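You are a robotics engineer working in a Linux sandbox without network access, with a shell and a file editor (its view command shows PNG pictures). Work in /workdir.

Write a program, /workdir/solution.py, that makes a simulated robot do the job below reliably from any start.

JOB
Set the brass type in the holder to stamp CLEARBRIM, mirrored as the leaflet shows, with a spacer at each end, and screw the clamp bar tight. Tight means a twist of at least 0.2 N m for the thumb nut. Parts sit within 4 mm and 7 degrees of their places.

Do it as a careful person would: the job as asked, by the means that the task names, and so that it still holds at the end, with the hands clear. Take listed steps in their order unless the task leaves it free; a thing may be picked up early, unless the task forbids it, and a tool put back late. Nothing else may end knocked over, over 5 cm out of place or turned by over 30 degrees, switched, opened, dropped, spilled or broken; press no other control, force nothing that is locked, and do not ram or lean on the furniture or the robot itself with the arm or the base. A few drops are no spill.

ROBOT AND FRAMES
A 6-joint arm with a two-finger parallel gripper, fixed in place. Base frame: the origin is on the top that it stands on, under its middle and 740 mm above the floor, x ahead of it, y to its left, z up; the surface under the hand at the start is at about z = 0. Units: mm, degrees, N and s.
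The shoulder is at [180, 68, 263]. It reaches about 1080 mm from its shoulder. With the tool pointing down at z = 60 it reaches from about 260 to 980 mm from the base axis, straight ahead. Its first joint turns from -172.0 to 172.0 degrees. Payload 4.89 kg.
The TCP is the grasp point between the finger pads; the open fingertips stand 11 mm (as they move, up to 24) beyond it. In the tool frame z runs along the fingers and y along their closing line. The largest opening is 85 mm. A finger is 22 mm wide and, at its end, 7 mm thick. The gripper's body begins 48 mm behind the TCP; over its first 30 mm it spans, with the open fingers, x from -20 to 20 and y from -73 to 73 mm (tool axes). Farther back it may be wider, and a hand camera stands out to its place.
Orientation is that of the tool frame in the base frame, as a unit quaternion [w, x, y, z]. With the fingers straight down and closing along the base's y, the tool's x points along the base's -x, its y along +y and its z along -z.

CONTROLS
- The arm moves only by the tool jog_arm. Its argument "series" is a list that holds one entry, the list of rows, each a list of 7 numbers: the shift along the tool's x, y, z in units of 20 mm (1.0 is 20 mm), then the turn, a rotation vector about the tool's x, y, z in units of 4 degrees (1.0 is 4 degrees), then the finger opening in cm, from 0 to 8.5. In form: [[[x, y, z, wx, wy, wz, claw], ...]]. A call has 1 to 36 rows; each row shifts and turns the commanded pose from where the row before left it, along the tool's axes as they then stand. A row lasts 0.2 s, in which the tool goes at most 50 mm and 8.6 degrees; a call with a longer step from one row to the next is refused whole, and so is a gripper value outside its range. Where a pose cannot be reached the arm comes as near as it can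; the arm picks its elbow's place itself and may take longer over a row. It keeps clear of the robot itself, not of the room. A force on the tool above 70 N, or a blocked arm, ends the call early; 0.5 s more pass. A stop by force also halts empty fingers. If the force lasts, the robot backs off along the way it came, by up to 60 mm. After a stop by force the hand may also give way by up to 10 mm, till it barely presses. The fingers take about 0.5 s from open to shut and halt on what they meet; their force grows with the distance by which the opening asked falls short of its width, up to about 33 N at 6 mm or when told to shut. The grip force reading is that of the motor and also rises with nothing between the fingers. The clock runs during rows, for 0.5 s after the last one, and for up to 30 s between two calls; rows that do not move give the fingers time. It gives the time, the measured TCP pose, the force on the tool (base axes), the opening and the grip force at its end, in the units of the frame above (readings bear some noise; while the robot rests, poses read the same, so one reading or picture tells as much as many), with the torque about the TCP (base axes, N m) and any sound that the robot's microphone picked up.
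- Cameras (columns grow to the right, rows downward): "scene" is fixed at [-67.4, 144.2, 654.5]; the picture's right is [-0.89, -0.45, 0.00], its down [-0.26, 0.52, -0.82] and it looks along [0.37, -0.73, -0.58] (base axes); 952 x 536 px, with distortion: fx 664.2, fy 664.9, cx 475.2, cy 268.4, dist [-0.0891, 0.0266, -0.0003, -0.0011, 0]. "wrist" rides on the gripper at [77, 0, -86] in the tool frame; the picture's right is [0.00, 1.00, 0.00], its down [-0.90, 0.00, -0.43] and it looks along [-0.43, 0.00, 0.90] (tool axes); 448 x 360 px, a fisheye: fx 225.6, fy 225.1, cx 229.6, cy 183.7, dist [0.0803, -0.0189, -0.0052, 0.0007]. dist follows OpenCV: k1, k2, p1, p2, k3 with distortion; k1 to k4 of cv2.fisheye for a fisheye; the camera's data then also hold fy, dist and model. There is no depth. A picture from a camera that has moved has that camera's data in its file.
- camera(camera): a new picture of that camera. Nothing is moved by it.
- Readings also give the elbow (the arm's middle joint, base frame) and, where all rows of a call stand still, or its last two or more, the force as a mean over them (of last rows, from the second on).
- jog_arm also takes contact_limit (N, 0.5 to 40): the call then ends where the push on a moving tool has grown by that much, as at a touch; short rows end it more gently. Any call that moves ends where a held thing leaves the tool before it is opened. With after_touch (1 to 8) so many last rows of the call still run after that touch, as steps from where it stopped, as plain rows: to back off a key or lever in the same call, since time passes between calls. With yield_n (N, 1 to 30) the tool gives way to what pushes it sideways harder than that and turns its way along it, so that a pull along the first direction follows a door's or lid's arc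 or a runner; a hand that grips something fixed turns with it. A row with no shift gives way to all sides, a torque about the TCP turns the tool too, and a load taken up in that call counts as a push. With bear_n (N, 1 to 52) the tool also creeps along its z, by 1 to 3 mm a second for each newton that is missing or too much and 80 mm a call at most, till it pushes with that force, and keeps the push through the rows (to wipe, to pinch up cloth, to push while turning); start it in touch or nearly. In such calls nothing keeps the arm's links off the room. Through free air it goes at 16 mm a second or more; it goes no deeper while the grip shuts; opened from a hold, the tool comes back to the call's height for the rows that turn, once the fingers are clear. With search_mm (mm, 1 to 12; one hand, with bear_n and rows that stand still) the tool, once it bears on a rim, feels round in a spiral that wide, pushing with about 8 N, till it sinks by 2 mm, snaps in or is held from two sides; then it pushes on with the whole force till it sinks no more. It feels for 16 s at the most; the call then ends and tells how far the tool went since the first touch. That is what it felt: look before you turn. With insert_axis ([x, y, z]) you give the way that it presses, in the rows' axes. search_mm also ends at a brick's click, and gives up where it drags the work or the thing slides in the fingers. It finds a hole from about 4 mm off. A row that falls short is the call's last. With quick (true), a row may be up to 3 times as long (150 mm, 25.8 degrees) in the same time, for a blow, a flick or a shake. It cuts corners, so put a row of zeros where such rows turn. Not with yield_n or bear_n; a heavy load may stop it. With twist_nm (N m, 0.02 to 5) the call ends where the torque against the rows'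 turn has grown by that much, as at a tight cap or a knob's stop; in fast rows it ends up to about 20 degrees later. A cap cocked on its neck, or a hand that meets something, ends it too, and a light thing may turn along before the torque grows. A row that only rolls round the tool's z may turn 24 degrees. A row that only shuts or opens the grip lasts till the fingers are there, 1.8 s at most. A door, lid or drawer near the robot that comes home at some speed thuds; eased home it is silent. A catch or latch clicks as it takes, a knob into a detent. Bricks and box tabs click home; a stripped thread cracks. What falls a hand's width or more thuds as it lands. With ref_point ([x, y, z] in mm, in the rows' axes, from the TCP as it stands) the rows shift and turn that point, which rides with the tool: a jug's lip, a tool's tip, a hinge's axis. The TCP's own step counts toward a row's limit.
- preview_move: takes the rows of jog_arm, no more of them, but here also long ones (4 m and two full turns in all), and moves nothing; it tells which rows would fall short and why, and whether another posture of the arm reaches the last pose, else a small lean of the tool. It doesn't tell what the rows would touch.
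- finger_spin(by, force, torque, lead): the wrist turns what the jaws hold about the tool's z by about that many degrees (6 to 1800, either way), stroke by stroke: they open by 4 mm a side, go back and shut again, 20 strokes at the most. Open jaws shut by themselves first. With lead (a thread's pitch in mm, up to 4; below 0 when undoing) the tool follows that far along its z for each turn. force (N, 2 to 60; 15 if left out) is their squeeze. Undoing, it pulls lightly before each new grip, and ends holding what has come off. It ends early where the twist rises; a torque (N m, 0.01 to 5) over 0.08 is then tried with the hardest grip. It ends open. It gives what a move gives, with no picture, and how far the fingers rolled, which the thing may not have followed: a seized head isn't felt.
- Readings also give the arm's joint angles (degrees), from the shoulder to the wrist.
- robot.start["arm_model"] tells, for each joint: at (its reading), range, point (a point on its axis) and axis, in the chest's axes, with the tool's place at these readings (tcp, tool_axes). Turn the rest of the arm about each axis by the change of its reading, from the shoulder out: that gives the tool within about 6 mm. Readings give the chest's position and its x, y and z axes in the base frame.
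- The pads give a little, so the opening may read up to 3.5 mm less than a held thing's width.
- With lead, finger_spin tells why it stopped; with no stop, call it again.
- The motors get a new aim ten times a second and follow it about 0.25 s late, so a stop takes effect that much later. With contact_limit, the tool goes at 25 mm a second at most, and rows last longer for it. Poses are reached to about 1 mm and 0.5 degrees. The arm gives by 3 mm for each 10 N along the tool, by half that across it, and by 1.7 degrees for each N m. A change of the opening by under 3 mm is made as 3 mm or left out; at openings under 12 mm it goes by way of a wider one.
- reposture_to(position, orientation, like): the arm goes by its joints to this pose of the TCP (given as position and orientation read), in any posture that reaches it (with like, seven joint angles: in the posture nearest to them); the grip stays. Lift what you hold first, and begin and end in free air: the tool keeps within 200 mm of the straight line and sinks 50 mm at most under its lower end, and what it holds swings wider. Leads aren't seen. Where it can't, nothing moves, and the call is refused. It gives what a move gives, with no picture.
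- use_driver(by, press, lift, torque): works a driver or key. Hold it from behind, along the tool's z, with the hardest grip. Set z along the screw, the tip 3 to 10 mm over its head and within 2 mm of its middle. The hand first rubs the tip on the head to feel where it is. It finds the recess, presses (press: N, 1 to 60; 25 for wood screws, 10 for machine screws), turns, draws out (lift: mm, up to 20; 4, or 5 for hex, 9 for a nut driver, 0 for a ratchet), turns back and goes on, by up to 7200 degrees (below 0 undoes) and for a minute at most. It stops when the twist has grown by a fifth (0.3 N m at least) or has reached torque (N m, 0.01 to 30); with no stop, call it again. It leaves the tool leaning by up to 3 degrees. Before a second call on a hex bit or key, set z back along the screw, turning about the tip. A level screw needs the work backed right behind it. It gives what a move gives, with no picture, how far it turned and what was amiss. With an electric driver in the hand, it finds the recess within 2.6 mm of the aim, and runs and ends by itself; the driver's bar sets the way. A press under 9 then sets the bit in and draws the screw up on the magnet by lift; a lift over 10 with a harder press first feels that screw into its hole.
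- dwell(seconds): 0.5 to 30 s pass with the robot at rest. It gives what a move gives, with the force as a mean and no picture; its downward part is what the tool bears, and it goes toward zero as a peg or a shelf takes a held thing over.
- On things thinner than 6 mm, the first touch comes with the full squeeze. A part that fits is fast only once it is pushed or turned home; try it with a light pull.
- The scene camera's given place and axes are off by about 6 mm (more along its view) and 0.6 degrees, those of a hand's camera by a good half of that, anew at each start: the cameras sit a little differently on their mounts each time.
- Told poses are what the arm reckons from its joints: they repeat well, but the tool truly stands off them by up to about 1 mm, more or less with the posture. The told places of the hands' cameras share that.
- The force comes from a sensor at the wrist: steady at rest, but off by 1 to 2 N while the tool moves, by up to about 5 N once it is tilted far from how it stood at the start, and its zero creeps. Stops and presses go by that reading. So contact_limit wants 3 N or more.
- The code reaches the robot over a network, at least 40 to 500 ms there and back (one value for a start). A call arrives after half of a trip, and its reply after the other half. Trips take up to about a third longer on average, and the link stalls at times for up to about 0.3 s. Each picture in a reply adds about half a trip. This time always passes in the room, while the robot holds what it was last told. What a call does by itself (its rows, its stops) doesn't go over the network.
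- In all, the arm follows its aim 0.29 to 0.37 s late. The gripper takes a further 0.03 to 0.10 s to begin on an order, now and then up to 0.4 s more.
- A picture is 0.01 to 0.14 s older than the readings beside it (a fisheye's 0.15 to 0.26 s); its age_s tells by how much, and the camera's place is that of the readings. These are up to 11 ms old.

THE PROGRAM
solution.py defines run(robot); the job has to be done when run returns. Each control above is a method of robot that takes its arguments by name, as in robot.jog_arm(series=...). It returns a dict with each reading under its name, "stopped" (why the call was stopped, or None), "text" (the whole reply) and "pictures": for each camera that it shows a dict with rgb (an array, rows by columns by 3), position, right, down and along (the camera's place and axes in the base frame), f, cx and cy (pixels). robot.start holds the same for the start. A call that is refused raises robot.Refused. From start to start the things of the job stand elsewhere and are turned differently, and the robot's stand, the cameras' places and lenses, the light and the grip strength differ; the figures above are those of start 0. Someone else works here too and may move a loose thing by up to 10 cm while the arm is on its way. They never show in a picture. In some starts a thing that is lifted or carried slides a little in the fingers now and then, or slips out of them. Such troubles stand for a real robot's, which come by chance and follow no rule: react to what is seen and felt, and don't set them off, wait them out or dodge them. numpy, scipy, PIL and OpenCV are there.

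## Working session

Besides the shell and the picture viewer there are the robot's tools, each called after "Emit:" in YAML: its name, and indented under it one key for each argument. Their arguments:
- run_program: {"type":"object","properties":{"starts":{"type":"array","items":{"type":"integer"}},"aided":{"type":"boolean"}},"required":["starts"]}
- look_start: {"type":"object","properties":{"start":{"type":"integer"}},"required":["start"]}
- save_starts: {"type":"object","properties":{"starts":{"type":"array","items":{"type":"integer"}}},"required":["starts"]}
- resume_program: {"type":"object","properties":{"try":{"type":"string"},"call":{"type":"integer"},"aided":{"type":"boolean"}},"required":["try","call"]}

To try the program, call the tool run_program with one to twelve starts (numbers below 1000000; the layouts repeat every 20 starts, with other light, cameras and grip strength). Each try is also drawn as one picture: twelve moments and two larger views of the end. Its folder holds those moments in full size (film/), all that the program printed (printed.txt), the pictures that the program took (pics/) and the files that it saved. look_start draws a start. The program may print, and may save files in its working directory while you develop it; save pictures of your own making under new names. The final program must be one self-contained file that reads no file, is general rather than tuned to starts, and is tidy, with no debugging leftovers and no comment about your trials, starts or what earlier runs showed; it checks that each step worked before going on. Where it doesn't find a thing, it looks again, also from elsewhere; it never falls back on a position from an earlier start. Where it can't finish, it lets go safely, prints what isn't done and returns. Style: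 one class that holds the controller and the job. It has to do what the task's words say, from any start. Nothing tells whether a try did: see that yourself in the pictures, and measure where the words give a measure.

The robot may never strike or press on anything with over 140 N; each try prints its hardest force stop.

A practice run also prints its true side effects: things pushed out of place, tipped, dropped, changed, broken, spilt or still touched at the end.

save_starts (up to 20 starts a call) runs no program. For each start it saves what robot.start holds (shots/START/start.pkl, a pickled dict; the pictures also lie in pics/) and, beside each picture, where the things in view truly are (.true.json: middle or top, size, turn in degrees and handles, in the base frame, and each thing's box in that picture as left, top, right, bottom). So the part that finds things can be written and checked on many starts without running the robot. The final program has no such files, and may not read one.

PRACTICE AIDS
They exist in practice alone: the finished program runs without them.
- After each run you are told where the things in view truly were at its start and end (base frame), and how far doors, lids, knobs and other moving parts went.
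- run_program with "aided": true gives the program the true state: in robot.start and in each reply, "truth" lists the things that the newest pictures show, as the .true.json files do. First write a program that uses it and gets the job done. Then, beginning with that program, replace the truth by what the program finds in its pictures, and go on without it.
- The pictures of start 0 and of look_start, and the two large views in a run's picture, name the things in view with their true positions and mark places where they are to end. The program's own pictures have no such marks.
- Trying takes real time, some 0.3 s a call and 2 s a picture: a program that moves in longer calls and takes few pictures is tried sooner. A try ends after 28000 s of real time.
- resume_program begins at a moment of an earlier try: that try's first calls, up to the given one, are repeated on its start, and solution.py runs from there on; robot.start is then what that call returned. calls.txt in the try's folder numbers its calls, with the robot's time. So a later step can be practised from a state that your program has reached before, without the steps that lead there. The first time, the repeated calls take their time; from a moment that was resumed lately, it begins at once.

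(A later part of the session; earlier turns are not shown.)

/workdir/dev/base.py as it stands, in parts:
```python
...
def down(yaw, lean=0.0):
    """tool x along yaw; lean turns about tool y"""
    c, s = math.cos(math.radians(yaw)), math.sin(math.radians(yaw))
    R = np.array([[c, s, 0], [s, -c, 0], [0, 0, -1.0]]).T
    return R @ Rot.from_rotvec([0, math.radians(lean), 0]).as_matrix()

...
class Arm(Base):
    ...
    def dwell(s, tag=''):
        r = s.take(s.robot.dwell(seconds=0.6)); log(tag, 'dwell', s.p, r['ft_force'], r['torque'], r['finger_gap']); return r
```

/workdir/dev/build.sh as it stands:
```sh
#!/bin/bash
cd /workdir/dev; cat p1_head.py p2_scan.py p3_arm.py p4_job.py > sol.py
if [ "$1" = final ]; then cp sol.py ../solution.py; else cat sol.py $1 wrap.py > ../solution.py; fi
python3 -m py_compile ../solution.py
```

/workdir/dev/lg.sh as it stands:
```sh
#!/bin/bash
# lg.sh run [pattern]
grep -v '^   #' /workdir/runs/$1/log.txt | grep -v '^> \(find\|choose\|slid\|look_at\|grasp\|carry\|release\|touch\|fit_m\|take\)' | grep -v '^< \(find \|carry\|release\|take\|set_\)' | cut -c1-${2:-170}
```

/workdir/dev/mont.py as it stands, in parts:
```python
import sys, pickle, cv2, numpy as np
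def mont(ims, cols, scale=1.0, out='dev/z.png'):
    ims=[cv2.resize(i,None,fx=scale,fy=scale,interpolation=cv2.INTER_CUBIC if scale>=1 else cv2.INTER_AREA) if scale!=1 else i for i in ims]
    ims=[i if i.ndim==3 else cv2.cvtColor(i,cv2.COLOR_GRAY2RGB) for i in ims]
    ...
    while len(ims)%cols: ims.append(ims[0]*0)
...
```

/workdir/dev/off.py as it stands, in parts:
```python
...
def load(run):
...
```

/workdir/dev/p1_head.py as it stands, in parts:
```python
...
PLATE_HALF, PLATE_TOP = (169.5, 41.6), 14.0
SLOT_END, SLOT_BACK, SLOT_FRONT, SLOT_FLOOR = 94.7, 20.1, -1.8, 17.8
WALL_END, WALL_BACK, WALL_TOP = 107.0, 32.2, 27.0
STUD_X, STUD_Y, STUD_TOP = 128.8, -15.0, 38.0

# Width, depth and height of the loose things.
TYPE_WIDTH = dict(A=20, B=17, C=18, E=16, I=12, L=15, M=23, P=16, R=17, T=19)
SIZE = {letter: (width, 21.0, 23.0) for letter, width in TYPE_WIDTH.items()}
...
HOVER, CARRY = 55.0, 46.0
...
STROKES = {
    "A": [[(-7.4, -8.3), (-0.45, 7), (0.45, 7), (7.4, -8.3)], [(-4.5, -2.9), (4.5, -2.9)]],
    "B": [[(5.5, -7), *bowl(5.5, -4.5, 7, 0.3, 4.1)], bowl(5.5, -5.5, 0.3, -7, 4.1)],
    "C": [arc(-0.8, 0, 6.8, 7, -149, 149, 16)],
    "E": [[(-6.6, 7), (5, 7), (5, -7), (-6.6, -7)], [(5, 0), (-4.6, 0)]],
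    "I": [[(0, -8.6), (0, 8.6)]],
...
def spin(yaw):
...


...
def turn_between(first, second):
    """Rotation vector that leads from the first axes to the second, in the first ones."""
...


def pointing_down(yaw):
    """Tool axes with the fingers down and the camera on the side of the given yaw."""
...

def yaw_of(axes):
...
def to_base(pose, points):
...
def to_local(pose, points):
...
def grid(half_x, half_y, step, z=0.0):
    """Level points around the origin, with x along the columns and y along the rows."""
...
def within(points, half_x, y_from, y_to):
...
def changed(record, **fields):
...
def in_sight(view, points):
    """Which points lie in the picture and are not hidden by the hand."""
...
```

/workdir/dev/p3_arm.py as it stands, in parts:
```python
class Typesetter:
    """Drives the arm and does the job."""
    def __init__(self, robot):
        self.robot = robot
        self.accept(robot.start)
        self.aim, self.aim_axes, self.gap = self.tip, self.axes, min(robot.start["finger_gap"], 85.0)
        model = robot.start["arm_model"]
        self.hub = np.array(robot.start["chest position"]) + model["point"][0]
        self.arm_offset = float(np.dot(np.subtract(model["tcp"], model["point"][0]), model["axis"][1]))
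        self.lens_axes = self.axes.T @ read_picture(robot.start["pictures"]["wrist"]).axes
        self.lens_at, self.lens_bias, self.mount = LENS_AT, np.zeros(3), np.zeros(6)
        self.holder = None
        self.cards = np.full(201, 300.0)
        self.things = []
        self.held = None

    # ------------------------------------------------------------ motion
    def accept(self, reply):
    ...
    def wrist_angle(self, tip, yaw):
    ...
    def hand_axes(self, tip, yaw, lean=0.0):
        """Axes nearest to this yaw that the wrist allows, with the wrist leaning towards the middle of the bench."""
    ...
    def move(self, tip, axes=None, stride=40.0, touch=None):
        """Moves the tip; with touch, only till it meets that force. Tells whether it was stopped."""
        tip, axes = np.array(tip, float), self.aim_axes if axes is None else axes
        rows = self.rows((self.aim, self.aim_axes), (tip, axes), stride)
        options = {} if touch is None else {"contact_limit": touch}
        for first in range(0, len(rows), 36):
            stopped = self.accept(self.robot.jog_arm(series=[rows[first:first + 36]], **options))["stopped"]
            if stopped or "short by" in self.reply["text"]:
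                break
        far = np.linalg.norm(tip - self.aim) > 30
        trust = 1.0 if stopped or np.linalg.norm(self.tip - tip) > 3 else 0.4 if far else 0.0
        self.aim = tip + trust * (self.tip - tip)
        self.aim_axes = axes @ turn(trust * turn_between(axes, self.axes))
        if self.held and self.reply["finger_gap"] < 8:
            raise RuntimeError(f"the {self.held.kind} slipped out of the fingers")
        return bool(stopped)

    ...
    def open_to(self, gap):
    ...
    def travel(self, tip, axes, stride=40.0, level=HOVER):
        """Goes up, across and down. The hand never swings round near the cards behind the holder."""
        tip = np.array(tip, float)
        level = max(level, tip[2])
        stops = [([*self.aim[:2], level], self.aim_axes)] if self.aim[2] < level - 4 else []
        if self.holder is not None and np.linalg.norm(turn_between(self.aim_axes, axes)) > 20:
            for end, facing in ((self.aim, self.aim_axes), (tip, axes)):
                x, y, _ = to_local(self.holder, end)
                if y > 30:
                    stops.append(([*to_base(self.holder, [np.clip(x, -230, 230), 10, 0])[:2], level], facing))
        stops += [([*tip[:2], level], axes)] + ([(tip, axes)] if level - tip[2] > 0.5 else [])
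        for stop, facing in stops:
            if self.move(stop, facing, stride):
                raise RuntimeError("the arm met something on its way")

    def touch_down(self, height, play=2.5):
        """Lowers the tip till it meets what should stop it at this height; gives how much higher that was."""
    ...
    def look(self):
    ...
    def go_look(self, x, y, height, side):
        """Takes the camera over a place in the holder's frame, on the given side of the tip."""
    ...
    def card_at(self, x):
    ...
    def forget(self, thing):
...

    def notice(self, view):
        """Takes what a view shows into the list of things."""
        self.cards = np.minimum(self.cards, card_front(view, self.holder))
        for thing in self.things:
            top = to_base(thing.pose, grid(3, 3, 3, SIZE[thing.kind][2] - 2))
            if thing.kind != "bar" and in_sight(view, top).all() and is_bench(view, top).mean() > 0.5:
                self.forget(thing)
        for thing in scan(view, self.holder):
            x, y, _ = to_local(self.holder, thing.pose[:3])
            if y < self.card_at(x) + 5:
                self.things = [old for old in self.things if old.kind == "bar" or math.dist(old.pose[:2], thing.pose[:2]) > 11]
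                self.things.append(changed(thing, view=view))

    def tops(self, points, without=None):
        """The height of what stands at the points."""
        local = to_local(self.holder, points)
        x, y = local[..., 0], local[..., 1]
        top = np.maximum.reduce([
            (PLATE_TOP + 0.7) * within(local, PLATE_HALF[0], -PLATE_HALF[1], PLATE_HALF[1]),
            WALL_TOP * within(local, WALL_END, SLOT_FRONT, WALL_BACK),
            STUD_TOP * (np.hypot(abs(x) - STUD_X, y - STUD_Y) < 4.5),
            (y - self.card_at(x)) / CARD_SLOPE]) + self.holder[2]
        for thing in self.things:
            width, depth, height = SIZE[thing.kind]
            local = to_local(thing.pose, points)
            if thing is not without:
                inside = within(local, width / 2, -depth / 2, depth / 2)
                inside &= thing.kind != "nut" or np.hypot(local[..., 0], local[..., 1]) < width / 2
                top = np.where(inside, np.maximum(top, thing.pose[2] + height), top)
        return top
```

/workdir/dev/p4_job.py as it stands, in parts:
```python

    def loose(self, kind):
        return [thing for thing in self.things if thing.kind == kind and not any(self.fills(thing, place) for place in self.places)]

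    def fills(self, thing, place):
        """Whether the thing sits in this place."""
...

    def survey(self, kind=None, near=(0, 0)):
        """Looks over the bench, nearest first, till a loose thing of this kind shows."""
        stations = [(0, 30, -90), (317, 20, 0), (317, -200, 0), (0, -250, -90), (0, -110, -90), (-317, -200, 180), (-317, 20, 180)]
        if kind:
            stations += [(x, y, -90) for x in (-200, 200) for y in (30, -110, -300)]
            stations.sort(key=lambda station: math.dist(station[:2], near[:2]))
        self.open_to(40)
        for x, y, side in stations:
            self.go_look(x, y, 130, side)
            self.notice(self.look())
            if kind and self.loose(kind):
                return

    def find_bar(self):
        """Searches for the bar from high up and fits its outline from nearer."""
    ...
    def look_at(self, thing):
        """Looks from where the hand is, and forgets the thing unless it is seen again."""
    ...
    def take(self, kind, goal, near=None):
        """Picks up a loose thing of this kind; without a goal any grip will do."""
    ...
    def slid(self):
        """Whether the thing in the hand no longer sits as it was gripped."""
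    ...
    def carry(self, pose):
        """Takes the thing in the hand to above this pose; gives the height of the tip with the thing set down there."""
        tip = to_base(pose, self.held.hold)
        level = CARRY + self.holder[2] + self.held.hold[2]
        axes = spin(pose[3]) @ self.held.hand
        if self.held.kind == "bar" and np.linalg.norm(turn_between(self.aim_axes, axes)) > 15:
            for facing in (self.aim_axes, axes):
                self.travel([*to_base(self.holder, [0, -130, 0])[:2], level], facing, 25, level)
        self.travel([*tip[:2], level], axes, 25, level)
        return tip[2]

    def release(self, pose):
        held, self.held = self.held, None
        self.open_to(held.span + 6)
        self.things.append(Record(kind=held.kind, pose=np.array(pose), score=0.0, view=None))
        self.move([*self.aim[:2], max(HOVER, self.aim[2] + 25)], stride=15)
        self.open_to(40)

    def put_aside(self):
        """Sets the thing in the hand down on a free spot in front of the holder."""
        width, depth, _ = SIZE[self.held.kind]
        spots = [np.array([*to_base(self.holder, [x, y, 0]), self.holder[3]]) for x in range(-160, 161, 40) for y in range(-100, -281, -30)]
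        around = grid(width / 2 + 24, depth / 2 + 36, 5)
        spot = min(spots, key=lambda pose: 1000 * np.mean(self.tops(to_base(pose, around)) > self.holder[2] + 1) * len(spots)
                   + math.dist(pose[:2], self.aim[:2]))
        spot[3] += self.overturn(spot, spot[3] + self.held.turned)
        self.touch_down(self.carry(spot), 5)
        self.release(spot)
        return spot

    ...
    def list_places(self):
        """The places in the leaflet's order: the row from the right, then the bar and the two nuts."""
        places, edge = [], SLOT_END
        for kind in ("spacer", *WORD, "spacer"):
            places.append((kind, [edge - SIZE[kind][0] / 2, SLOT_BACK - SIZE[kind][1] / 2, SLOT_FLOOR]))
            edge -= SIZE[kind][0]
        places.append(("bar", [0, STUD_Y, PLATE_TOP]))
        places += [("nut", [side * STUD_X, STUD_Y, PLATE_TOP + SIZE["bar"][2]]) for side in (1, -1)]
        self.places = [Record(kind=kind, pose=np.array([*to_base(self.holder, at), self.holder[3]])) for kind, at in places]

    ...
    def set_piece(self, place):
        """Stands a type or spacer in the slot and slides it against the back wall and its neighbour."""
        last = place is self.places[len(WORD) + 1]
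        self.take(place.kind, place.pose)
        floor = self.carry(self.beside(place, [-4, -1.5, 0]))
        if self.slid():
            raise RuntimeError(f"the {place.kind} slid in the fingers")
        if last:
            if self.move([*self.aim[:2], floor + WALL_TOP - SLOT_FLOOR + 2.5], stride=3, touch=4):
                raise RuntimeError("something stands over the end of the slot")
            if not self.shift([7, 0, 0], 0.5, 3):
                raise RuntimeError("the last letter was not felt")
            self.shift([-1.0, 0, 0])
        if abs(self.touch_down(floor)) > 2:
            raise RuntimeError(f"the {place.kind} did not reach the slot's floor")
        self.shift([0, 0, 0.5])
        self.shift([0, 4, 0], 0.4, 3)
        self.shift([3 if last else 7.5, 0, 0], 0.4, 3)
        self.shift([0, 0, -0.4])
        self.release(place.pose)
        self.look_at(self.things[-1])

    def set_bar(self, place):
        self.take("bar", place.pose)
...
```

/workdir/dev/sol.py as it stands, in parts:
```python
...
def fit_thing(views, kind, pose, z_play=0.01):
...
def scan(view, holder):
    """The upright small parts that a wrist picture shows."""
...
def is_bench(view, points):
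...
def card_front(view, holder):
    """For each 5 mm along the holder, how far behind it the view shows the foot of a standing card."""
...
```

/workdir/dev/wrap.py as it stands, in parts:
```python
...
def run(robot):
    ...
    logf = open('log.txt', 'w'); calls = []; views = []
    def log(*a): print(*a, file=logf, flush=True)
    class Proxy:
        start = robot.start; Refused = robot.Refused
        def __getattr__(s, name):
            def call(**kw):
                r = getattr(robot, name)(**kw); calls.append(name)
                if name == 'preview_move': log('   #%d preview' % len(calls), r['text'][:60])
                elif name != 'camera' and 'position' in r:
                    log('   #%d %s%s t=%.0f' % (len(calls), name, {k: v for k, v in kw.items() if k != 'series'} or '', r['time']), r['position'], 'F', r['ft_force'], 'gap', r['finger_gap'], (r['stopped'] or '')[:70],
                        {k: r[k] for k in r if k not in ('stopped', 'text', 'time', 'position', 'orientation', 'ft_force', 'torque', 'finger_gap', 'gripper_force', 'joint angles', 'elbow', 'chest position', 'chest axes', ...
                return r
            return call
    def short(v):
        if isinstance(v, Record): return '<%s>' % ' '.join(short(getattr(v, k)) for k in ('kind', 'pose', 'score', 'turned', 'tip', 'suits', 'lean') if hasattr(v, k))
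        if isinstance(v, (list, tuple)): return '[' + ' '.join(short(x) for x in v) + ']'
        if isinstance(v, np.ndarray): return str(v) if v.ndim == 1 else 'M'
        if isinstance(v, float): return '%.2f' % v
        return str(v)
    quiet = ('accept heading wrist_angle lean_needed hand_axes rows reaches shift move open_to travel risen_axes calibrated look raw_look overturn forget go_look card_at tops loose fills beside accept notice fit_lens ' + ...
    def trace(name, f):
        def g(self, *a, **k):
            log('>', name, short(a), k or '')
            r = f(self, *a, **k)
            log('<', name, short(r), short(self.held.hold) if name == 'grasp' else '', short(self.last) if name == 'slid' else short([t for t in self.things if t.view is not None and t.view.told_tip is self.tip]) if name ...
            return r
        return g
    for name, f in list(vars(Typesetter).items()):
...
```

```bash
cd /workdir; dev/lg.sh 016_start8 150 | tail -n +13 | head -50; cat runs/016_start8/printed.txt
```

```text
> set_bar [<bar [ 600.27 -216.22   14.2   180.01]>] 
< choose_grip <bar [557.17 -21.25   0.2    7.68] 0 [584.92 -17.51   7.2 ] True 0>  
< look_at None  [<R [ 612.71 -120.19    0.2   183.84] 0.95> <P [ 687.54 -135.55    0.2   176.33] 0.94> <bar [557.36 -21.39   0.2    7.64] 0.89>]
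< choose_grip <bar [557.36 -21.39   0.2    7.64] 0 [585.11 -17.67   7.2 ] True 0>  
< grasp None [28.81 -0.    6.91] 
< slid False  [[0.27 0.04 0.   0.02] 0.81 0.78]
< touch_down -inf  
< look_at None  [<M [ 572.77 -150.59    0.2   158.02] 0.97> <R [ 553.32 -293.02    0.2  -118.01] 0.95> <bar [ 600.75 -216.04   14.2   179.77] 0.93>]
< choose_grip <nut [ 270.88 -325.35    0.2   133.77] 0 [ 270.88 -325.35    4.2 ] True 0>  
< look_at None  [<nut [ 271.14 -324.89    0.2    90.73] 0.81>]
< choose_grip <nut [ 271.14 -324.89    0.2   135.73] 0 [ 271.14 -324.89    4.2 ] True 0>  
< grasp None [-0.7   0.    4.14] 
< slid False  [[ -0.06   0.09   0.   -41.05] 0.71 0.48]
< touch_down -inf  
< choose_grip <nut [ 938.78 -160.59    0.2   122.69] 0 [ 938.78 -160.59    4.2 ] True 0>  
< look_at None  [<I [ 864.76 -195.91    0.2   180.48] 0.96> <E [ 781.57 -128.14    0.2   312.28] 0.94> <spacer [ 821.92 -133.84    0.2   177.83] 1.00>
< choose_grip <nut [ 939.05 -161.6     0.2   122.54] 0 [ 939.05 -161.6     4.2 ] True 0>  
< grasp None [-1.49 -0.    3.09] 
< slid False  [[ -0.    -0.05  -0.   -39.15] 0.77 0.62]
< touch_down -4.79  
< probe None  
holder [ 600.27 -231.22    0.2   180.01] mount [-1.2  -2.73 -3.63 -0.22 -0.02  0.07] bias [ 1.75 -0.42  0.05] at [ 76.86  -0.13 -84.95] cpu 31.7826229
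local holder [ 0.02  0.01 -0.   -0.05] 1.0 tip off [-0.25 -0.75 24.06] hold [-0.7   0.    4.14]
touch -inf 33.06242693802314 [-0.59 -0.3  11.  ]
{'stopped': None, 'ft_force': [0.0, 0.5, 0.2], 'torque': [-0.07, 0.01, 0.02], 'finger_gap': 38.4, 'fingers rolled': 360.0, 'strokes': 3} [ 0.11  0.01 10.  ]
{'stopped': None, 'ft_force': [0.0, 0.2, 0.3], 'torque': [-0.04, 0.0, 0.01], 'finger_gap': 38.4, 'fingers rolled': 920.0, 'strokes': 6} [ 0.15 -0.    6.9 ]
{'stopped': None, 'ft_force': [-0.6, 0.8, 0.2], 'torque': [-0.11, -0.09, 0.01], 'finger_gap': 36.3, 'fingers rolled': 900.0, 'strokes': 6} [-0.59  0.15  4.61]
{'stopped': None, 'ft_force': [0.1, 0.7, 0.2], 'torque': [-0.1, 0.0, 0.01], 'finger_gap': 36.3, 'fingers rolled': 598.0, 'strokes': 8} [-0.08 -0.41  3.  ]
{'stopped': None, 'ft_force': [0.0, 0.2, -0.1], 'torque': [-0.05, 0.0, 0.01], 'finger_gap': 38.9, 'fingers rolled': 368.0, 'strokes': 9} [-0.16 -0.29  2.11]
local holder [-0.51  0.22 -0.    0.02] 0.803030303030303 tip off [-1.64 -0.61 22.97] hold [-1.49 -0.    3.09]
touch -4.7865996710385375 32.413400328961465 [-1.58 -0.19  9.3 ]
{'stopped': None, 'ft_force': [-0.1, 0.2, -0.2], 'torque': [-0.04, -0.01, 0.0], 'finger_gap': 37.3, 'fingers rolled': 360.0, 'strokes': 3} [-0.03  0.27  8.4 ]
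{'stopped': None, 'ft_force': [0.0, -0.6, 0.6], 'torque': [0.07, -0.02, 0.0], 'finger_gap': 37.3, 'fingers rolled': 900.0, 'strokes': 6} [-0.02 -0.08  5.6 ]
{'stopped': None, 'ft_force': [0.0, 0.7, -0.2], 'torque': [-0.11, 0.0, 0.0], 'finger_gap': 37.3, 'fingers rolled': 900.0, 'strokes': 6} [-0.17 -0.03  3.7 ]
{'stopped': 'the twist at the wrist rose to the torque asked for', 'ft_force': [-0.3, 0.4, -0.4], 'torque': [-0.07, -0.05, -0.01], 'finger_gap': 36.3, 'fingers rolled': 9.0, 'strokes': 2} [-0.56  0.29  3.7 ]
time: 647.4
position: [729.5, -216.6, 53.9]
orientation: [0.002, 0.215, 0.977, 0.003]
ft_force: [-0.3, 0.4, -0.4]
mean force: [-0.37, 0.44, -0.2]
torque: [-0.07, -0.05, -0.01]
finger_gap: 36.3
gripper_force: 0.0
joint angles: [-29.1, 45.3, 0.0, 87.4, 132.8, 89.6, -4.3]
elbow: [327.0, -141.1, 562.1]
chest position: [-0.1, 0.1, 263.1]
chest axes: [[1.0, 0.0, 0.0], [0.0, 1.0, 0.0], [0.0, 0.0, 1.0]]
f
```

```bash
cd /workdir; grep -n "finger_spin\|jog_arm{" runs/016_start8/log.txt | tail -14 | cut -c1-330; python3 - <<'E'
import sys; sys.path.insert(0,'dev')
from off import *
job,views,r=load('016_start8')
print(len(views))
mont([v.rgb[60:330,90:370].astype(np.uint8) for v in views[-24:]][1:16],5,1.0,'dev/z.png')
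E
```

```text
164:   #102 jog_arm{'contact_limit': 5} t=174 [471.8, -215.9, 68.0] F [-0.1, 0.8, -0.2] gap 25.5  
165:   #103 jog_arm{'contact_limit': 3} t=177 [472.1, -215.9, 61.2] F [0.5, -0.4, -0.1] gap 25.5  
168:   #105 finger_spin{'by': 360, 'force': 15, 'torque': 0.35, 'lead': 1.0} t=198 [471.5, -216.4, 60.2] F [0.0, 0.5, 0.2] gap 38.4  {'fingers rolled': 360.0, 'strokes': 3}
170:   #107 finger_spin{'by': 1800, 'force': 15, 'torque': 0.35, 'lead': 1.0} t=260 [471.4, -216.6, 57.1] F [0.0, 0.2, 0.3] gap 38.4  {'fingers rolled': 920.0, 'strokes': 6}
172:   #109 finger_spin{'by': 1800, 'force': 15, 'torque': 0.35, 'lead': 1.0} t=321 [471.9, -217.0, 54.8] F [-0.6, 0.8, 0.2] gap 36.3  {'fingers rolled': 900.0, 'strokes': 6}
174:   #111 finger_spin{'by': 1800, 'force': 15, 'torque': 0.35, 'lead': 1.0} t=391 [471.6, -216.2, 53.2] F [0.1, 0.7, 0.2] gap 36.3  {'fingers rolled': 598.0, 'strokes': 8}
176:   #113 finger_spin{'by': 1800, 'force': 15, 'torque': 0.35, 'lead': 1.0} t=455 [472.0, -216.4, 52.3] F [0.0, 0.2, -0.1] gap 38.9  {'fingers rolled': 368.0, 'strokes': 9}
198:   #123 jog_arm{'contact_limit': 4} t=469 [939.2, -162.6, 27.5] F [-0.7, 0.3, 0.2] gap 32.9  
213:   #131 jog_arm{'contact_limit': 5} t=479 [730.8, -215.8, 66.9] F [-0.3, 0.5, 0.1] gap 23.9  
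214:   #132 jog_arm{'contact_limit': 3} t=482 [730.6, -216.0, 59.5] F [0.6, 1.4, -0.5] gap 23.9 stopped in row 12: the force on the tool changed by as much as was ask {'stopped in row 12': "the force on the tool changed by as much as was asked; the commanded pose now lies on the row's line, as far along as the tool got"}
217:   #134 finger_spin{'by': 360, 'force': 15, 'torque': 0.35, 'lead': 1.0} t=502 [729.1, -216.6, 58.6] F [-0.1, 0.2, -0.2] gap 37.3  {'fingers rolled': 360.0, 'strokes': 3}
219:   #136 finger_spin{'by': 1800, 'force': 15, 'torque': 0.35, 'lead': 1.0} t=563 [728.8, -216.3, 55.8] F [0.0, -0.6, 0.6] gap 37.3  {'fingers rolled': 900.0, 'strokes': 6}
221:   #138 finger_spin{'by': 1800, 'force': 15, 'torque': 0.35, 'lead': 1.0} t=626 [729.0, -216.2, 53.9] F [0.0, 0.7, -0.2] gap 37.3  {'fingers rolled': 900.0, 'strokes': 6}
223:   #140 finger_spin{'by': 1800, 'force': 15, 'torque': 0.35, 'lead': 1.0} t=647 [729.5, -216.6, 53.9] F [-0.3, 0.4, -0.4] gap 36.3 the twist at the wrist rose to the torque asked for {'fingers rolled': 9.0, 'strokes': 2}
42
```

View /workdir/dev/z.png

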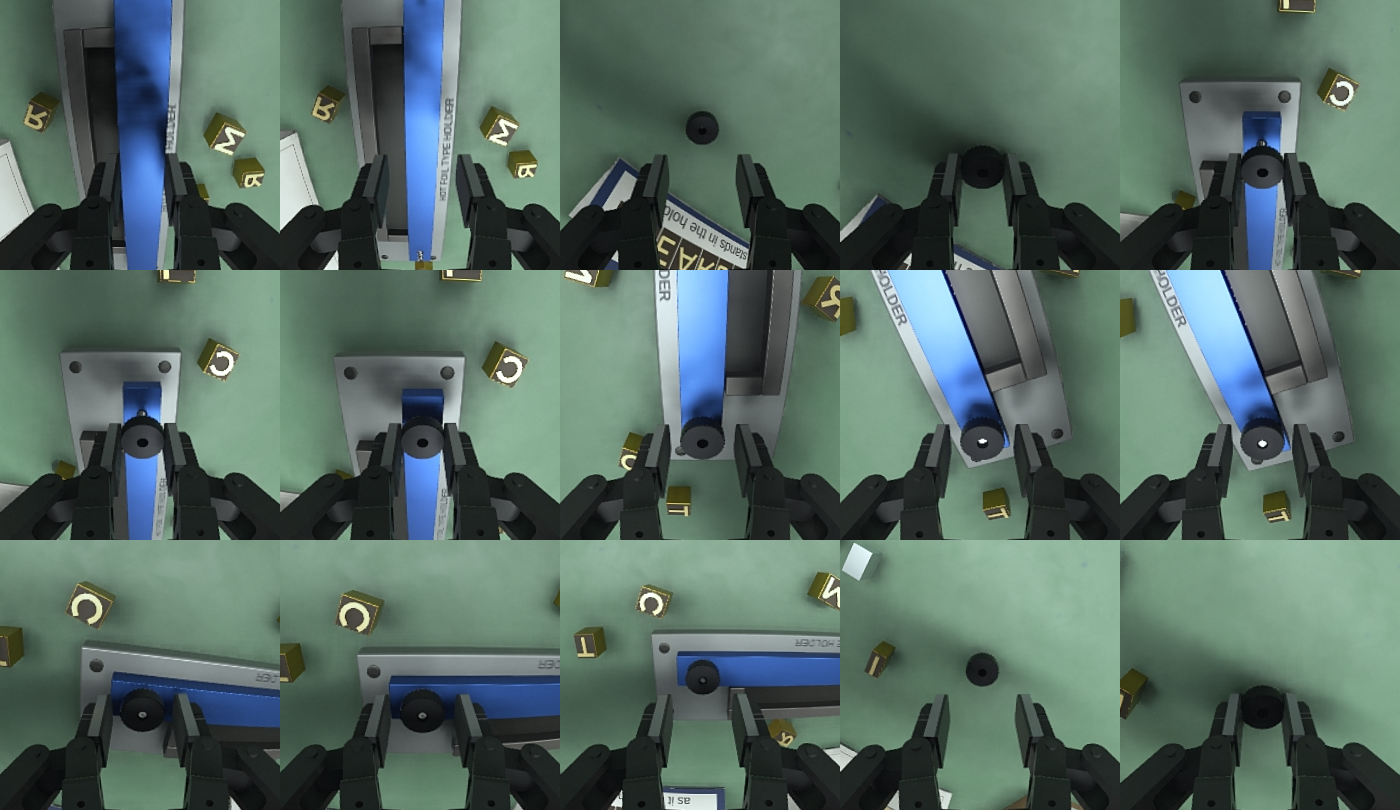

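```bash
cd /workdir; cat > solution.py <<'E'
def run(robot):
    def go(rows,**k):
        r=robot.jog_arm(series=[rows],**k); return r
    def show(tag,r): print(tag,r['torque'],r['ft_force'],r['finger_gap'],r['gripper_force'],r['joint angles'][-1],r['position'][2],(r['stopped'] or '')[:40],{k:r[k] for k in r if 'sound' in k or 'heard' in k})
    show('start',robot.start)
    for rep in range(3):
        show('shut',go([[0,0,0,0,0,0,0]]))
        for i in range(6):
            show('roll',go([[0,0,0,0,0,0.5,0]]*(2 if i<3 else 8)))
        show('dwell',robot.dwell(seconds=1))
        show('open',go([[0,0,0,0,0,0,3.6]]))
        go([[0,0,0,0,0,-5,3.6]]*3)
E
```

```text
(no output)
```

Emit:
resume_program:
  try: "runs/016_start8"
  call: 109

```text
start 8: the program ran to its end; ended at 376 s after 30 calls; force stops 0; side effects: none; picture: runs/017_start8/film.png
truly, at the start (base frame, mm): end spacer middle [822.0, -134.0, 10.0], turned 178.0 degrees; letter c type middle [435.0, -162.0, 12.0], turned 69.0 degrees; letter l type middle [787.0, -211.0, 12.0], turned 127.0 degrees; letter e type middle [782.0, -128.0, 12.0], turned -48.0 degrees; letter a type middle [784.0, -284.0, 12.0], turned 30.0 degrees; letter r type middle [613.0, -120.0, 12.0], turned -177.0 degrees; letter b type middle [640.0, -166.0, 12.0], turned 3.0 degrees; letter r type middle [553.0, -292.0, 12.0], turned -119.0 degrees; letter i type middle [865.0, -195.0, 12.0], turned 0.0 degrees; letter m type middle [572.0, -151.0, 12.0], turned 158.0 degrees; end spacer middle [300.0, -57.0, 10.0], turned 4.0 degrees; clamp bar middle [557.0, -21.0, 6.0], turned 8.0 degrees; thumb nut middle [271.0, -324.0, 7.0], turned 39.0 degrees; thumb nut middle [939.0, -161.0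, 7.0], turned -130.0 degrees
truly, at the end (base frame, mm): end spacer middle [822.0, -134.0, 10.0], turned 178.0 degrees; letter c type middle [435.0, -162.0, 12.0], turned 69.0 degrees; letter l type middle [787.0, -211.0, 12.0], turned 127.0 degrees; letter e type middle [782.0, -128.0, 12.0], turned -48.0 degrees; letter a type middle [784.0, -284.0, 12.0], turned 30.0 degrees; letter r type middle [613.0, -120.0, 12.0], turned -177.0 degrees; letter b type middle [640.0, -166.0, 12.0], turned 3.0 degrees; letter r type middle [553.0, -292.0, 12.0], turned -119.0 degrees; letter i type middle [865.0, -195.0, 12.0], turned 0.0 degrees; letter m type middle [572.0, -151.0, 12.0], turned 158.0 degrees; end spacer middle [300.0, -57.0, 10.0], turned 4.0 degrees; clamp bar middle [600.0, -216.0, 20.0], turned 180.0 degrees; thumb nut middle [471.0, -216.0, 32.0], turned 42.0 degrees; thumb nut middle [939.0, -161.0, 7.0], turned -130.0 degrees; letter t type middle [375.0, -195.0, 12.0], turned -180.0 degrees; letter p type middle [687.0, -135.0, 12.0], turned 176.0 degrees
start [-0.11, -0.09, 0.01] [-0.6, 0.8, 0.2] 36.3 0.0 155.1 55.0  {}
shut [-0.11, -0.09, 0.07] [-0.4, 0.3, 0.7] 24.4 28.3 155.0 55.1  {}
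roll [0.02, -0.22, 0.31] [-0.6, -0.4, 0.3] 24.4 27.2 158.4 55.0  {}
roll [-0.02, -0.05, 0.26] [2.4, -0.7, 0.2] 24.8 28.0 162.4 55.0  {}
roll [-0.13, -0.04, 0.31] [-0.7, 0.4, 0.9] 25.3 27.9 166.6 55.0  {}
roll [0.01, -0.1, 0.1] [9.6, 7.5, 0.6] 26.0 27.5 175.4 54.5  {}
roll [0.21, -0.46, 0.0] [28.9, 24.3, 0.0] 26.5 28.0 175.6 53.9  {}
roll [-0.12, -0.04, -0.01] [3.6, 4.1, 2.0] 26.9 27.4 175.9 53.4 stopped in row 8: the held thing left th {}
dwell [-0.06, -0.04, -0.01] [3.7, 3.8, 1.8] 26.9 28.0 176.0 53.5  {}
open [-0.11, -0.06, 0.02] [-0.3, 0.7, 0.2] 36.3 0.0 176.1 53.5  {}
shut [-0.18, -0.03, 0.09] [0.0, 1.6, 0.5] 25.5 28.1 115.6 53.5  {}
roll [-0.23, -0.13, 0.28] [-0.2, 0.9, 0.1] 26.0 27.7 119.5 53.6  {}
roll [-0.25, -0.09, 0.25] [-0.1, 1.1, 0.6] 26.0 27.3 123.4 53.7  {}
roll [-0.14, -0.06, 0.24] [-0.6, 1.0, 3.3] 26.5 27.4 127.4 53.7  {}
roll [-0.21, -0.03, 0.0] [-2.3, 5.9, 4.0] 26.0 28.1 144.1 53.9  {}
roll [-0.11, -0.11, 0.31] [1.8, 4.2, 3.0] 25.3 28.6 159.3 53.8  {}
roll [-0.21, -0.01, 0.2] [4.8, 7.5, 3.5] 26.9 27.9 175.4 53.7  {}
dwell [-0.24, -0.05, 0.14] [5.2, 8.0, 3.4] 26.9 27.3 175.6 53.7  {}
open [-0.18, -0.04, 0.0] [-0.2, 1.0, 0.5] 36.3 0.0 175.7 53.7  {}
shut [-0.13, -0.05, 0.12] [-0.1, 0.1, 1.1] 25.3 27.7 116.0 53.4  {}
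roll [-0.15, -0.18, 0.29] [-1.2, 0.7, 0.7] 25.5 28.0 119.3 53.5  {}
roll [-0.24, -0.1, 0.22] [-0.4, 1.2, 0.6] 26.0 28.3 123.5 53.6  {}
roll [-0.2, -0.13, 0.21] [0.4, 3.3, 0.7] 26.5 27.3 127.4 53.6  {}
roll [-0.2, 0.0, 0.05] [-1.3, 5.9, 4.7] 26.0 27.7 144.0 53.9  {}
roll [-0.2, -0.17, 0.34] [0.5, 4.8, 3.1] 25.3 27.9 159.3 53.8  {}
roll [-0.14, 0.0, 0.21] [4.8, 7.2, 3.3] 26.9 28.0 175.2 53.8  {}
dwell [0.02, -0.09, 0.07] [4.4, 6.6, 2.9] 26.9 28.1 175.3 53.8  {}
open [-0.08, -0.04, 0.02] [-0.2, 0.4, 0.3] 36.3 0.1 175.5 53.8  {}
```

```bash
cd /workdir/dev; python3 - <<'E'
s=open('p3_arm.py').read()
s=s.replace('''        if self.holder is not None and np.linalg.norm(turn_between(self.aim_axes, axes)) > 20:
''','''        turns = np.linalg.norm(turn_between(self.aim_axes, axes)) > 20
        if self.holder is not None and (turns or math.dist(self.aim[:2], tip[:2]) > 100):
''').replace("                if y > 30:\n","                if y > 60:\n").replace("np.clip(x, -230, 230), 10, 0]","np.clip(x, -230, 230), 30, 0]")
s=s.replace('''        if self.held and self.reply["finger_gap"] < 8:
            raise RuntimeError(f"the {self.held.kind} slipped out of the fingers")
''','''        if self.held and (self.reply["finger_gap"] < 8 or "left the tool" in (stopped or "")):
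            raise RuntimeError(f"the {self.held.kind} slipped in the fingers")
''')
s=s.replace("        self.things = []\n        self.held = None\n","        self.things, self.places = [], []\n        self.held = self.lost = None\n")
i=s.index("    def notice(self"); j=s.index("    def tops(")
s=s[:i]+'''    def notice(self, view):
        """Takes what a view shows into the list of loose things."""
        self.cards = np.minimum(self.cards, card_front(view, self.holder))
        for thing in self.things:
            top = to_base(thing.pose, grid(3, 3, 3, SIZE[thing.kind][2] - 2))
            if thing.kind != "bar" and in_sight(view, top).all() and is_bench(view, top).mean() > 0.5:
                self.forget(thing)
        for thing in scan(view, self.holder):
            x, y, _ = to_local(self.holder, thing.pose[:3])
            taken = any(place.filled and place.kind != "bar" and math.dist(place.pose[:2], thing.pose[:2]) < 12
                        for place in self.places)
            if y < self.card_at(x) + 5 and not taken:
                self.things = [old for old in self.things if old.kind == "bar" or math.dist(old.pose[:2], thing.pose[:2]) > 11]
                self.things.append(changed(thing, view=view))

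'''+s[j:]
s=s.replace("        for thing in self.things:\n            width, depth, height = SIZE[thing.kind]","        for thing in self.things + [place for place in self.places if place.filled]:\n            width, depth, height = SIZE[thing.kind]")
open('p3_arm.py','w').write(s)

s=open('p4_job.py').read()
i=s.index("    def loose("); j=s.index("    def survey(")
s=s[:i]+'''    def loose(self, kind):
        return [thing for thing in self.things if thing.kind == kind]

'''+s[j:]
s=s.replace('''        """Looks over the bench, nearest first, till a loose thing of this kind shows."""
''','''        """Looks over the bench; given a kind, nearest first and only till one more of that kind shows."""
        known = len(self.loose(kind))
''').replace("            if kind and self.loose(kind):\n","            if len(self.loose(kind)) > known:\n")
s=s.replace('''        level = CARRY + self.holder[2] + self.held.hold[2]
''','''        level = CARRY + self.holder[2] + self.held.hold[2] + 12 * (self.held.kind == "bar")
''')
i=s.index("    def release("); j=s.index("    def put_aside")
s=s[:i]+'''    def release(self):
        span, self.held = self.held.span, None
        self.open_to(span + 6)
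        self.move([*self.aim[:2], max(HOVER, self.aim[2] + 25)], stride=15)
        self.open_to(40)

'''+s[j:]
s=s.replace("        self.release(spot)\n","        self.things.append(Record(kind=self.held.kind, pose=spot, view=None))\n        self.release()\n")
s=s.replace("Record(kind=kind, pose=np.array([*to_base(self.holder, at), self.holder[3]])) for kind, at in places]","Record(kind=kind, pose=np.array([*to_base(self.holder, at), self.holder[3]]), filled=False)\n                       for kind, at in places]")
i=s.index("        self.release(place.pose)\n        self.look_at(self.things[-1])\n\n    def set_bar")
s=s[:i]+'''        self.release()
        self.confirm(place)

    def sits(self, view, place):
        """Whether the view shows the right thing, the right way round, in this place."""
        pose, score = fit_thing([view], place.kind, place.pose)
        turned = abs(pose[3] - place.pose[3]) * (place.kind != "nut")
        self.last = (to_local(place.pose, pose[:3]), turned, score)
        return score > (0.86 if place.kind in STROKES else 0.5) and math.dist(pose[:2], place.pose[:2]) < 2.6 and turned < 4

    def shows(self, place):
        """Checks a place from where the hand is and, failing that, from two other sides."""
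        x, y, _ = to_local(self.holder, place.pose[:3])
        for station in (None, (x, y - 15, 100, -90), (x + 30, y + 15, 100, 90)):
            if station:
                self.go_look(*station)
            if self.sits(self.look(), place):
                return True
        return False

    def confirm(self, place):
        place.filled = self.shows(place)
        if not place.filled:
            self.lost = Record(kind=place.kind, place=place.pose[:3])
            raise RuntimeError(f"the {place.kind} does not sit in its place")

    def set_row(self):
        """Sets the row from the right; where a piece is found amiss, those left of it come out again."""
        row = self.places[:-3]
        for _ in range(3):
            for place in row:
                if not place.filled:
                    self.persist(self.set_piece, place)
            self.go_look(0, -10, 100, -90)
            view = self.look()
            amiss = next((i for i, place in enumerate(row) if not self.sits(view, place) and not self.shows(place)), None)
            if amiss is None:
                return
            for place in row[amiss:]:
                place.filled = False
            self.go_look(0, -10, 100, -90)
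            self.notice(self.look())
            self.persist(self.clear_slot)
        raise RuntimeError("the row does not read as it should")

    def clear_slot(self):
        """Takes the loose things out of the slot, from the left."""
        while True:
            inside = [thing for thing in self.things
                      if within(to_local(self.holder, thing.pose[:3]), WALL_END, SLOT_FRONT - 8, WALL_BACK)]
            if not inside:
                return
            thing = min(inside, key=lambda thing: to_local(self.holder, thing.pose[:3])[0])
            self.take(thing.kind, None, thing.pose)
            self.put_aside()

    def set_bar(self, place):
        """Lowers the bar onto both studs, as far as the fingers can go beside the type, and lets it slide down."""
        self.take("bar", place.pose)
        self.carry(place.pose)
        if self.slid():
            raise RuntimeError("the bar slid in the fingers")
        self.touch_down(self.holder[2] + SLOT_FLOOR + SIZE["M"][2] + 3, 2)
        if self.tip[2] - self.held.hold[2] > self.holder[2] + STUD_TOP - 1.5:
            raise RuntimeError("the bar did not go over the studs")
        self.release()
        self.press_bar(place)
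        self.confirm(place)

    def press_bar(self, place):
        """Presses the bar down near each end till both ends are felt to lie on the plate."""
        top, seated = place.pose[2] + SIZE["bar"][2], 0
        self.open_to(14)
        for side in (1, -1) * 4:
            over = to_base(place.pose, [side * 90, -4, HOVER - PLATE_TOP])
            self.travel(over, self.hand_axes(over, self.holder[3] - 90))
            seated = seated + 1 if abs(self.touch_down(top)) < 1.2 else 0
            if seated == 2:
                break
            if not seated:
                self.move([*self.aim[:2], max(top, self.aim[2] - 8)], stride=0.6, touch=12)
        self.move(over)
        self.open_to(40)

    def start_nut(self, place):
        """Puts a nut over the end of its stud."""
        self.take("nut", place.pose)
        seat = self.carry(place.pose)
        if self.slid():
            raise RuntimeError("the nut slid in the fingers")
        thread = seat + THREAD
        if self.touch_down(thread) > 2:
            self.accept(self.robot.jog_arm(series=[[[0] * 7] * 5], bear_n=4, search_mm=3))
            self.aim, self.aim_axes = self.tip, self.axes
        if abs(self.tip[2] - thread) > 2:
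            raise RuntimeError("the nut did not go onto the stud")
        return seat

    def set_nut(self, place):
        seat = self.start_nut(place)
        self.held = None
        for _ in range(8):
            left = self.tip[2] - seat + 0.8
            if left < 0.05:
                break
            self.accept(self.robot.finger_spin(by=float(np.clip(360 * left, 90, 1800)), force=15, torque=TIGHT + 0.04, lead=1.0))
            self.aim, self.aim_axes, self.gap = self.tip, self.axes, 36.0
            if self.reply["stopped"]:
                break
        twist = self.tighten(seat)
        self.move([*self.aim[:2], HOVER + 10], stride=15)
        self.open_to(40)
        self.confirm(place)
        if twist < TIGHT:
            raise RuntimeError("the nut is not tight")

    def tighten(self, seat):
        """Turns the nut between the fingers on with the hardest grip; gives the greatest twist that it bore."""
        best = 0.0
        for _ in range(3):
            back = max(self.wrist_angle(self.aim, yaw_of(self.aim_axes)) - 110, 11)
            self.move([*self.aim[:2], seat], pointing_down(yaw_of(self.aim_axes) + back))
            idle = self.reply["torque"][2]
            self.open_to(0)
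            for _ in range(4):
                self.move(self.aim, spin(-2) @ self.aim_axes)
                best = max(best, self.reply["torque"][2] - idle)
                if best > TIGHT + 0.08:
                    break
            self.open_to(36)
            if best > TIGHT + 0.04:
                break
        return best

    def recover(self):
        """Gets the hand free and empty, and looks for what it has lost."""
        if self.held and self.open_to_gap() > 8:
            self.put_aside()
        if self.held:
            self.lost, self.held = Record(kind=self.held.kind, place=self.tip), None
        if self.gap < 25:
            self.open_to(max(self.reply["finger_gap"] + 6, 25))
        self.move([*self.aim[:2], max(self.aim[2], HOVER)], stride=10)
        if self.lost:
            lost, self.lost = self.lost, None
            self.find_bar() if lost.kind == "bar" else self.survey(lost.kind, to_local(self.holder, lost.place))

    def open_to_gap(self):
        return self.accept(self.robot.dwell(seconds=0.6))["finger_gap"]

    def persist(self, step, *arguments):
        """Does a step, and after a mishap recovers and does it again."""
        trouble = None
        for _ in range(7):
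            try:
                if trouble:
                    self.recover()
                return step(*arguments)
            except RuntimeError as error:
                trouble = error
                print(f"{error}; trying again")
        raise trouble

    def work(self):
        self.persist(self.find_holder)
        self.persist(self.calibrate)
        self.list_places()
        self.persist(self.survey)
        self.persist(self.find_bar)
        self.set_row()
        self.persist(self.set_bar, self.places[-3])
        for place in self.places[-2:]:
            self.persist(self.set_nut, place)
        self.go_look(0, -40, 150, -90)
        view = self.look()
        for place in self.places:
            self.sits(view, place)


def run(robot):
    Typesetter(robot).work()
'''
open('p4_job.py','w').write(s)
s=open('p1_head.py').read()
s=s.replace("STUD_X, STUD_Y, STUD_TOP = 128.8, -15.0, 38.0\n","STUD_X, STUD_Y, STUD_TOP = 128.8, -15.0, 38.0\nTHREAD = 6.2\nTIGHT = 0.2\n")
open('p1_head.py','w').write(s)
s=open('wrap.py').read()
s=s.replace("if name == 'slid' else short([t for t in self.things if t.view is not None and t.view.told_tip is self.tip]) if name == 'look_at' else '')","if name in ('slid', 'sits') else '')")
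s=s.replace("overturn forget","persist shows confirm overturn forget")
s=s.replace("'F', r['ft_force'],","'F', r['ft_force'], 'Tz', r['torque'][2],")
s=s.replace("    class Proxy:","    def print_(*a): log('!!', *a); print_.real(*a)\n    import builtins; print_.real = builtins.print; globals()['print'] = print_\n    class Proxy:").replace("def log(*a): print(*a,","def log(*a): __import__('builtins').print(*a,")
open('wrap.py','w').write(s)
E
./build.sh
cat > sm.py <<'E'
import sys,re,glob
for d in sorted(glob.glob('/workdir/runs/%s_start*'%sys.argv[1]),key=lambda d:int(d.split('start')[1])):
    L=open(d+'/log.txt').read().split('\n'); out=[]; call=0; cur=''
    for l in L:
        m=re.match(r'   #(\d+)',l)
        if m: call=m.group(1)
        if l.startswith('> set_') and '<' in l: cur=l.split('<')[1].split()[0]
        if l.startswith('!!'): out.append('#%s %s'%(call,l[3:].replace('; trying again','')[:70]))
        if l.startswith('< tighten'): out.append('T'+l.split()[2])
        if l.startswith('< put_aside'): out.append('aside:'+cur)
        if l.startswith('> survey [') and not l.startswith('> survey []'): out.append('#%s search %s'%(call,l.split('[')[1].split()[0]))
        if re.match(r'\w*Error',l): out.append(l[:80])
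    fin=[l for l in L if l.startswith('< sits')][-14:]
    print(d.split('/')[-1],'calls',call,'DONE' if any(l.startswith('< work') for l in L) else 'FAILED',''.join('+' if 'True' in l else '-' for l in fin),'|','; '.join(out))
E
```

```text
(no output)
```

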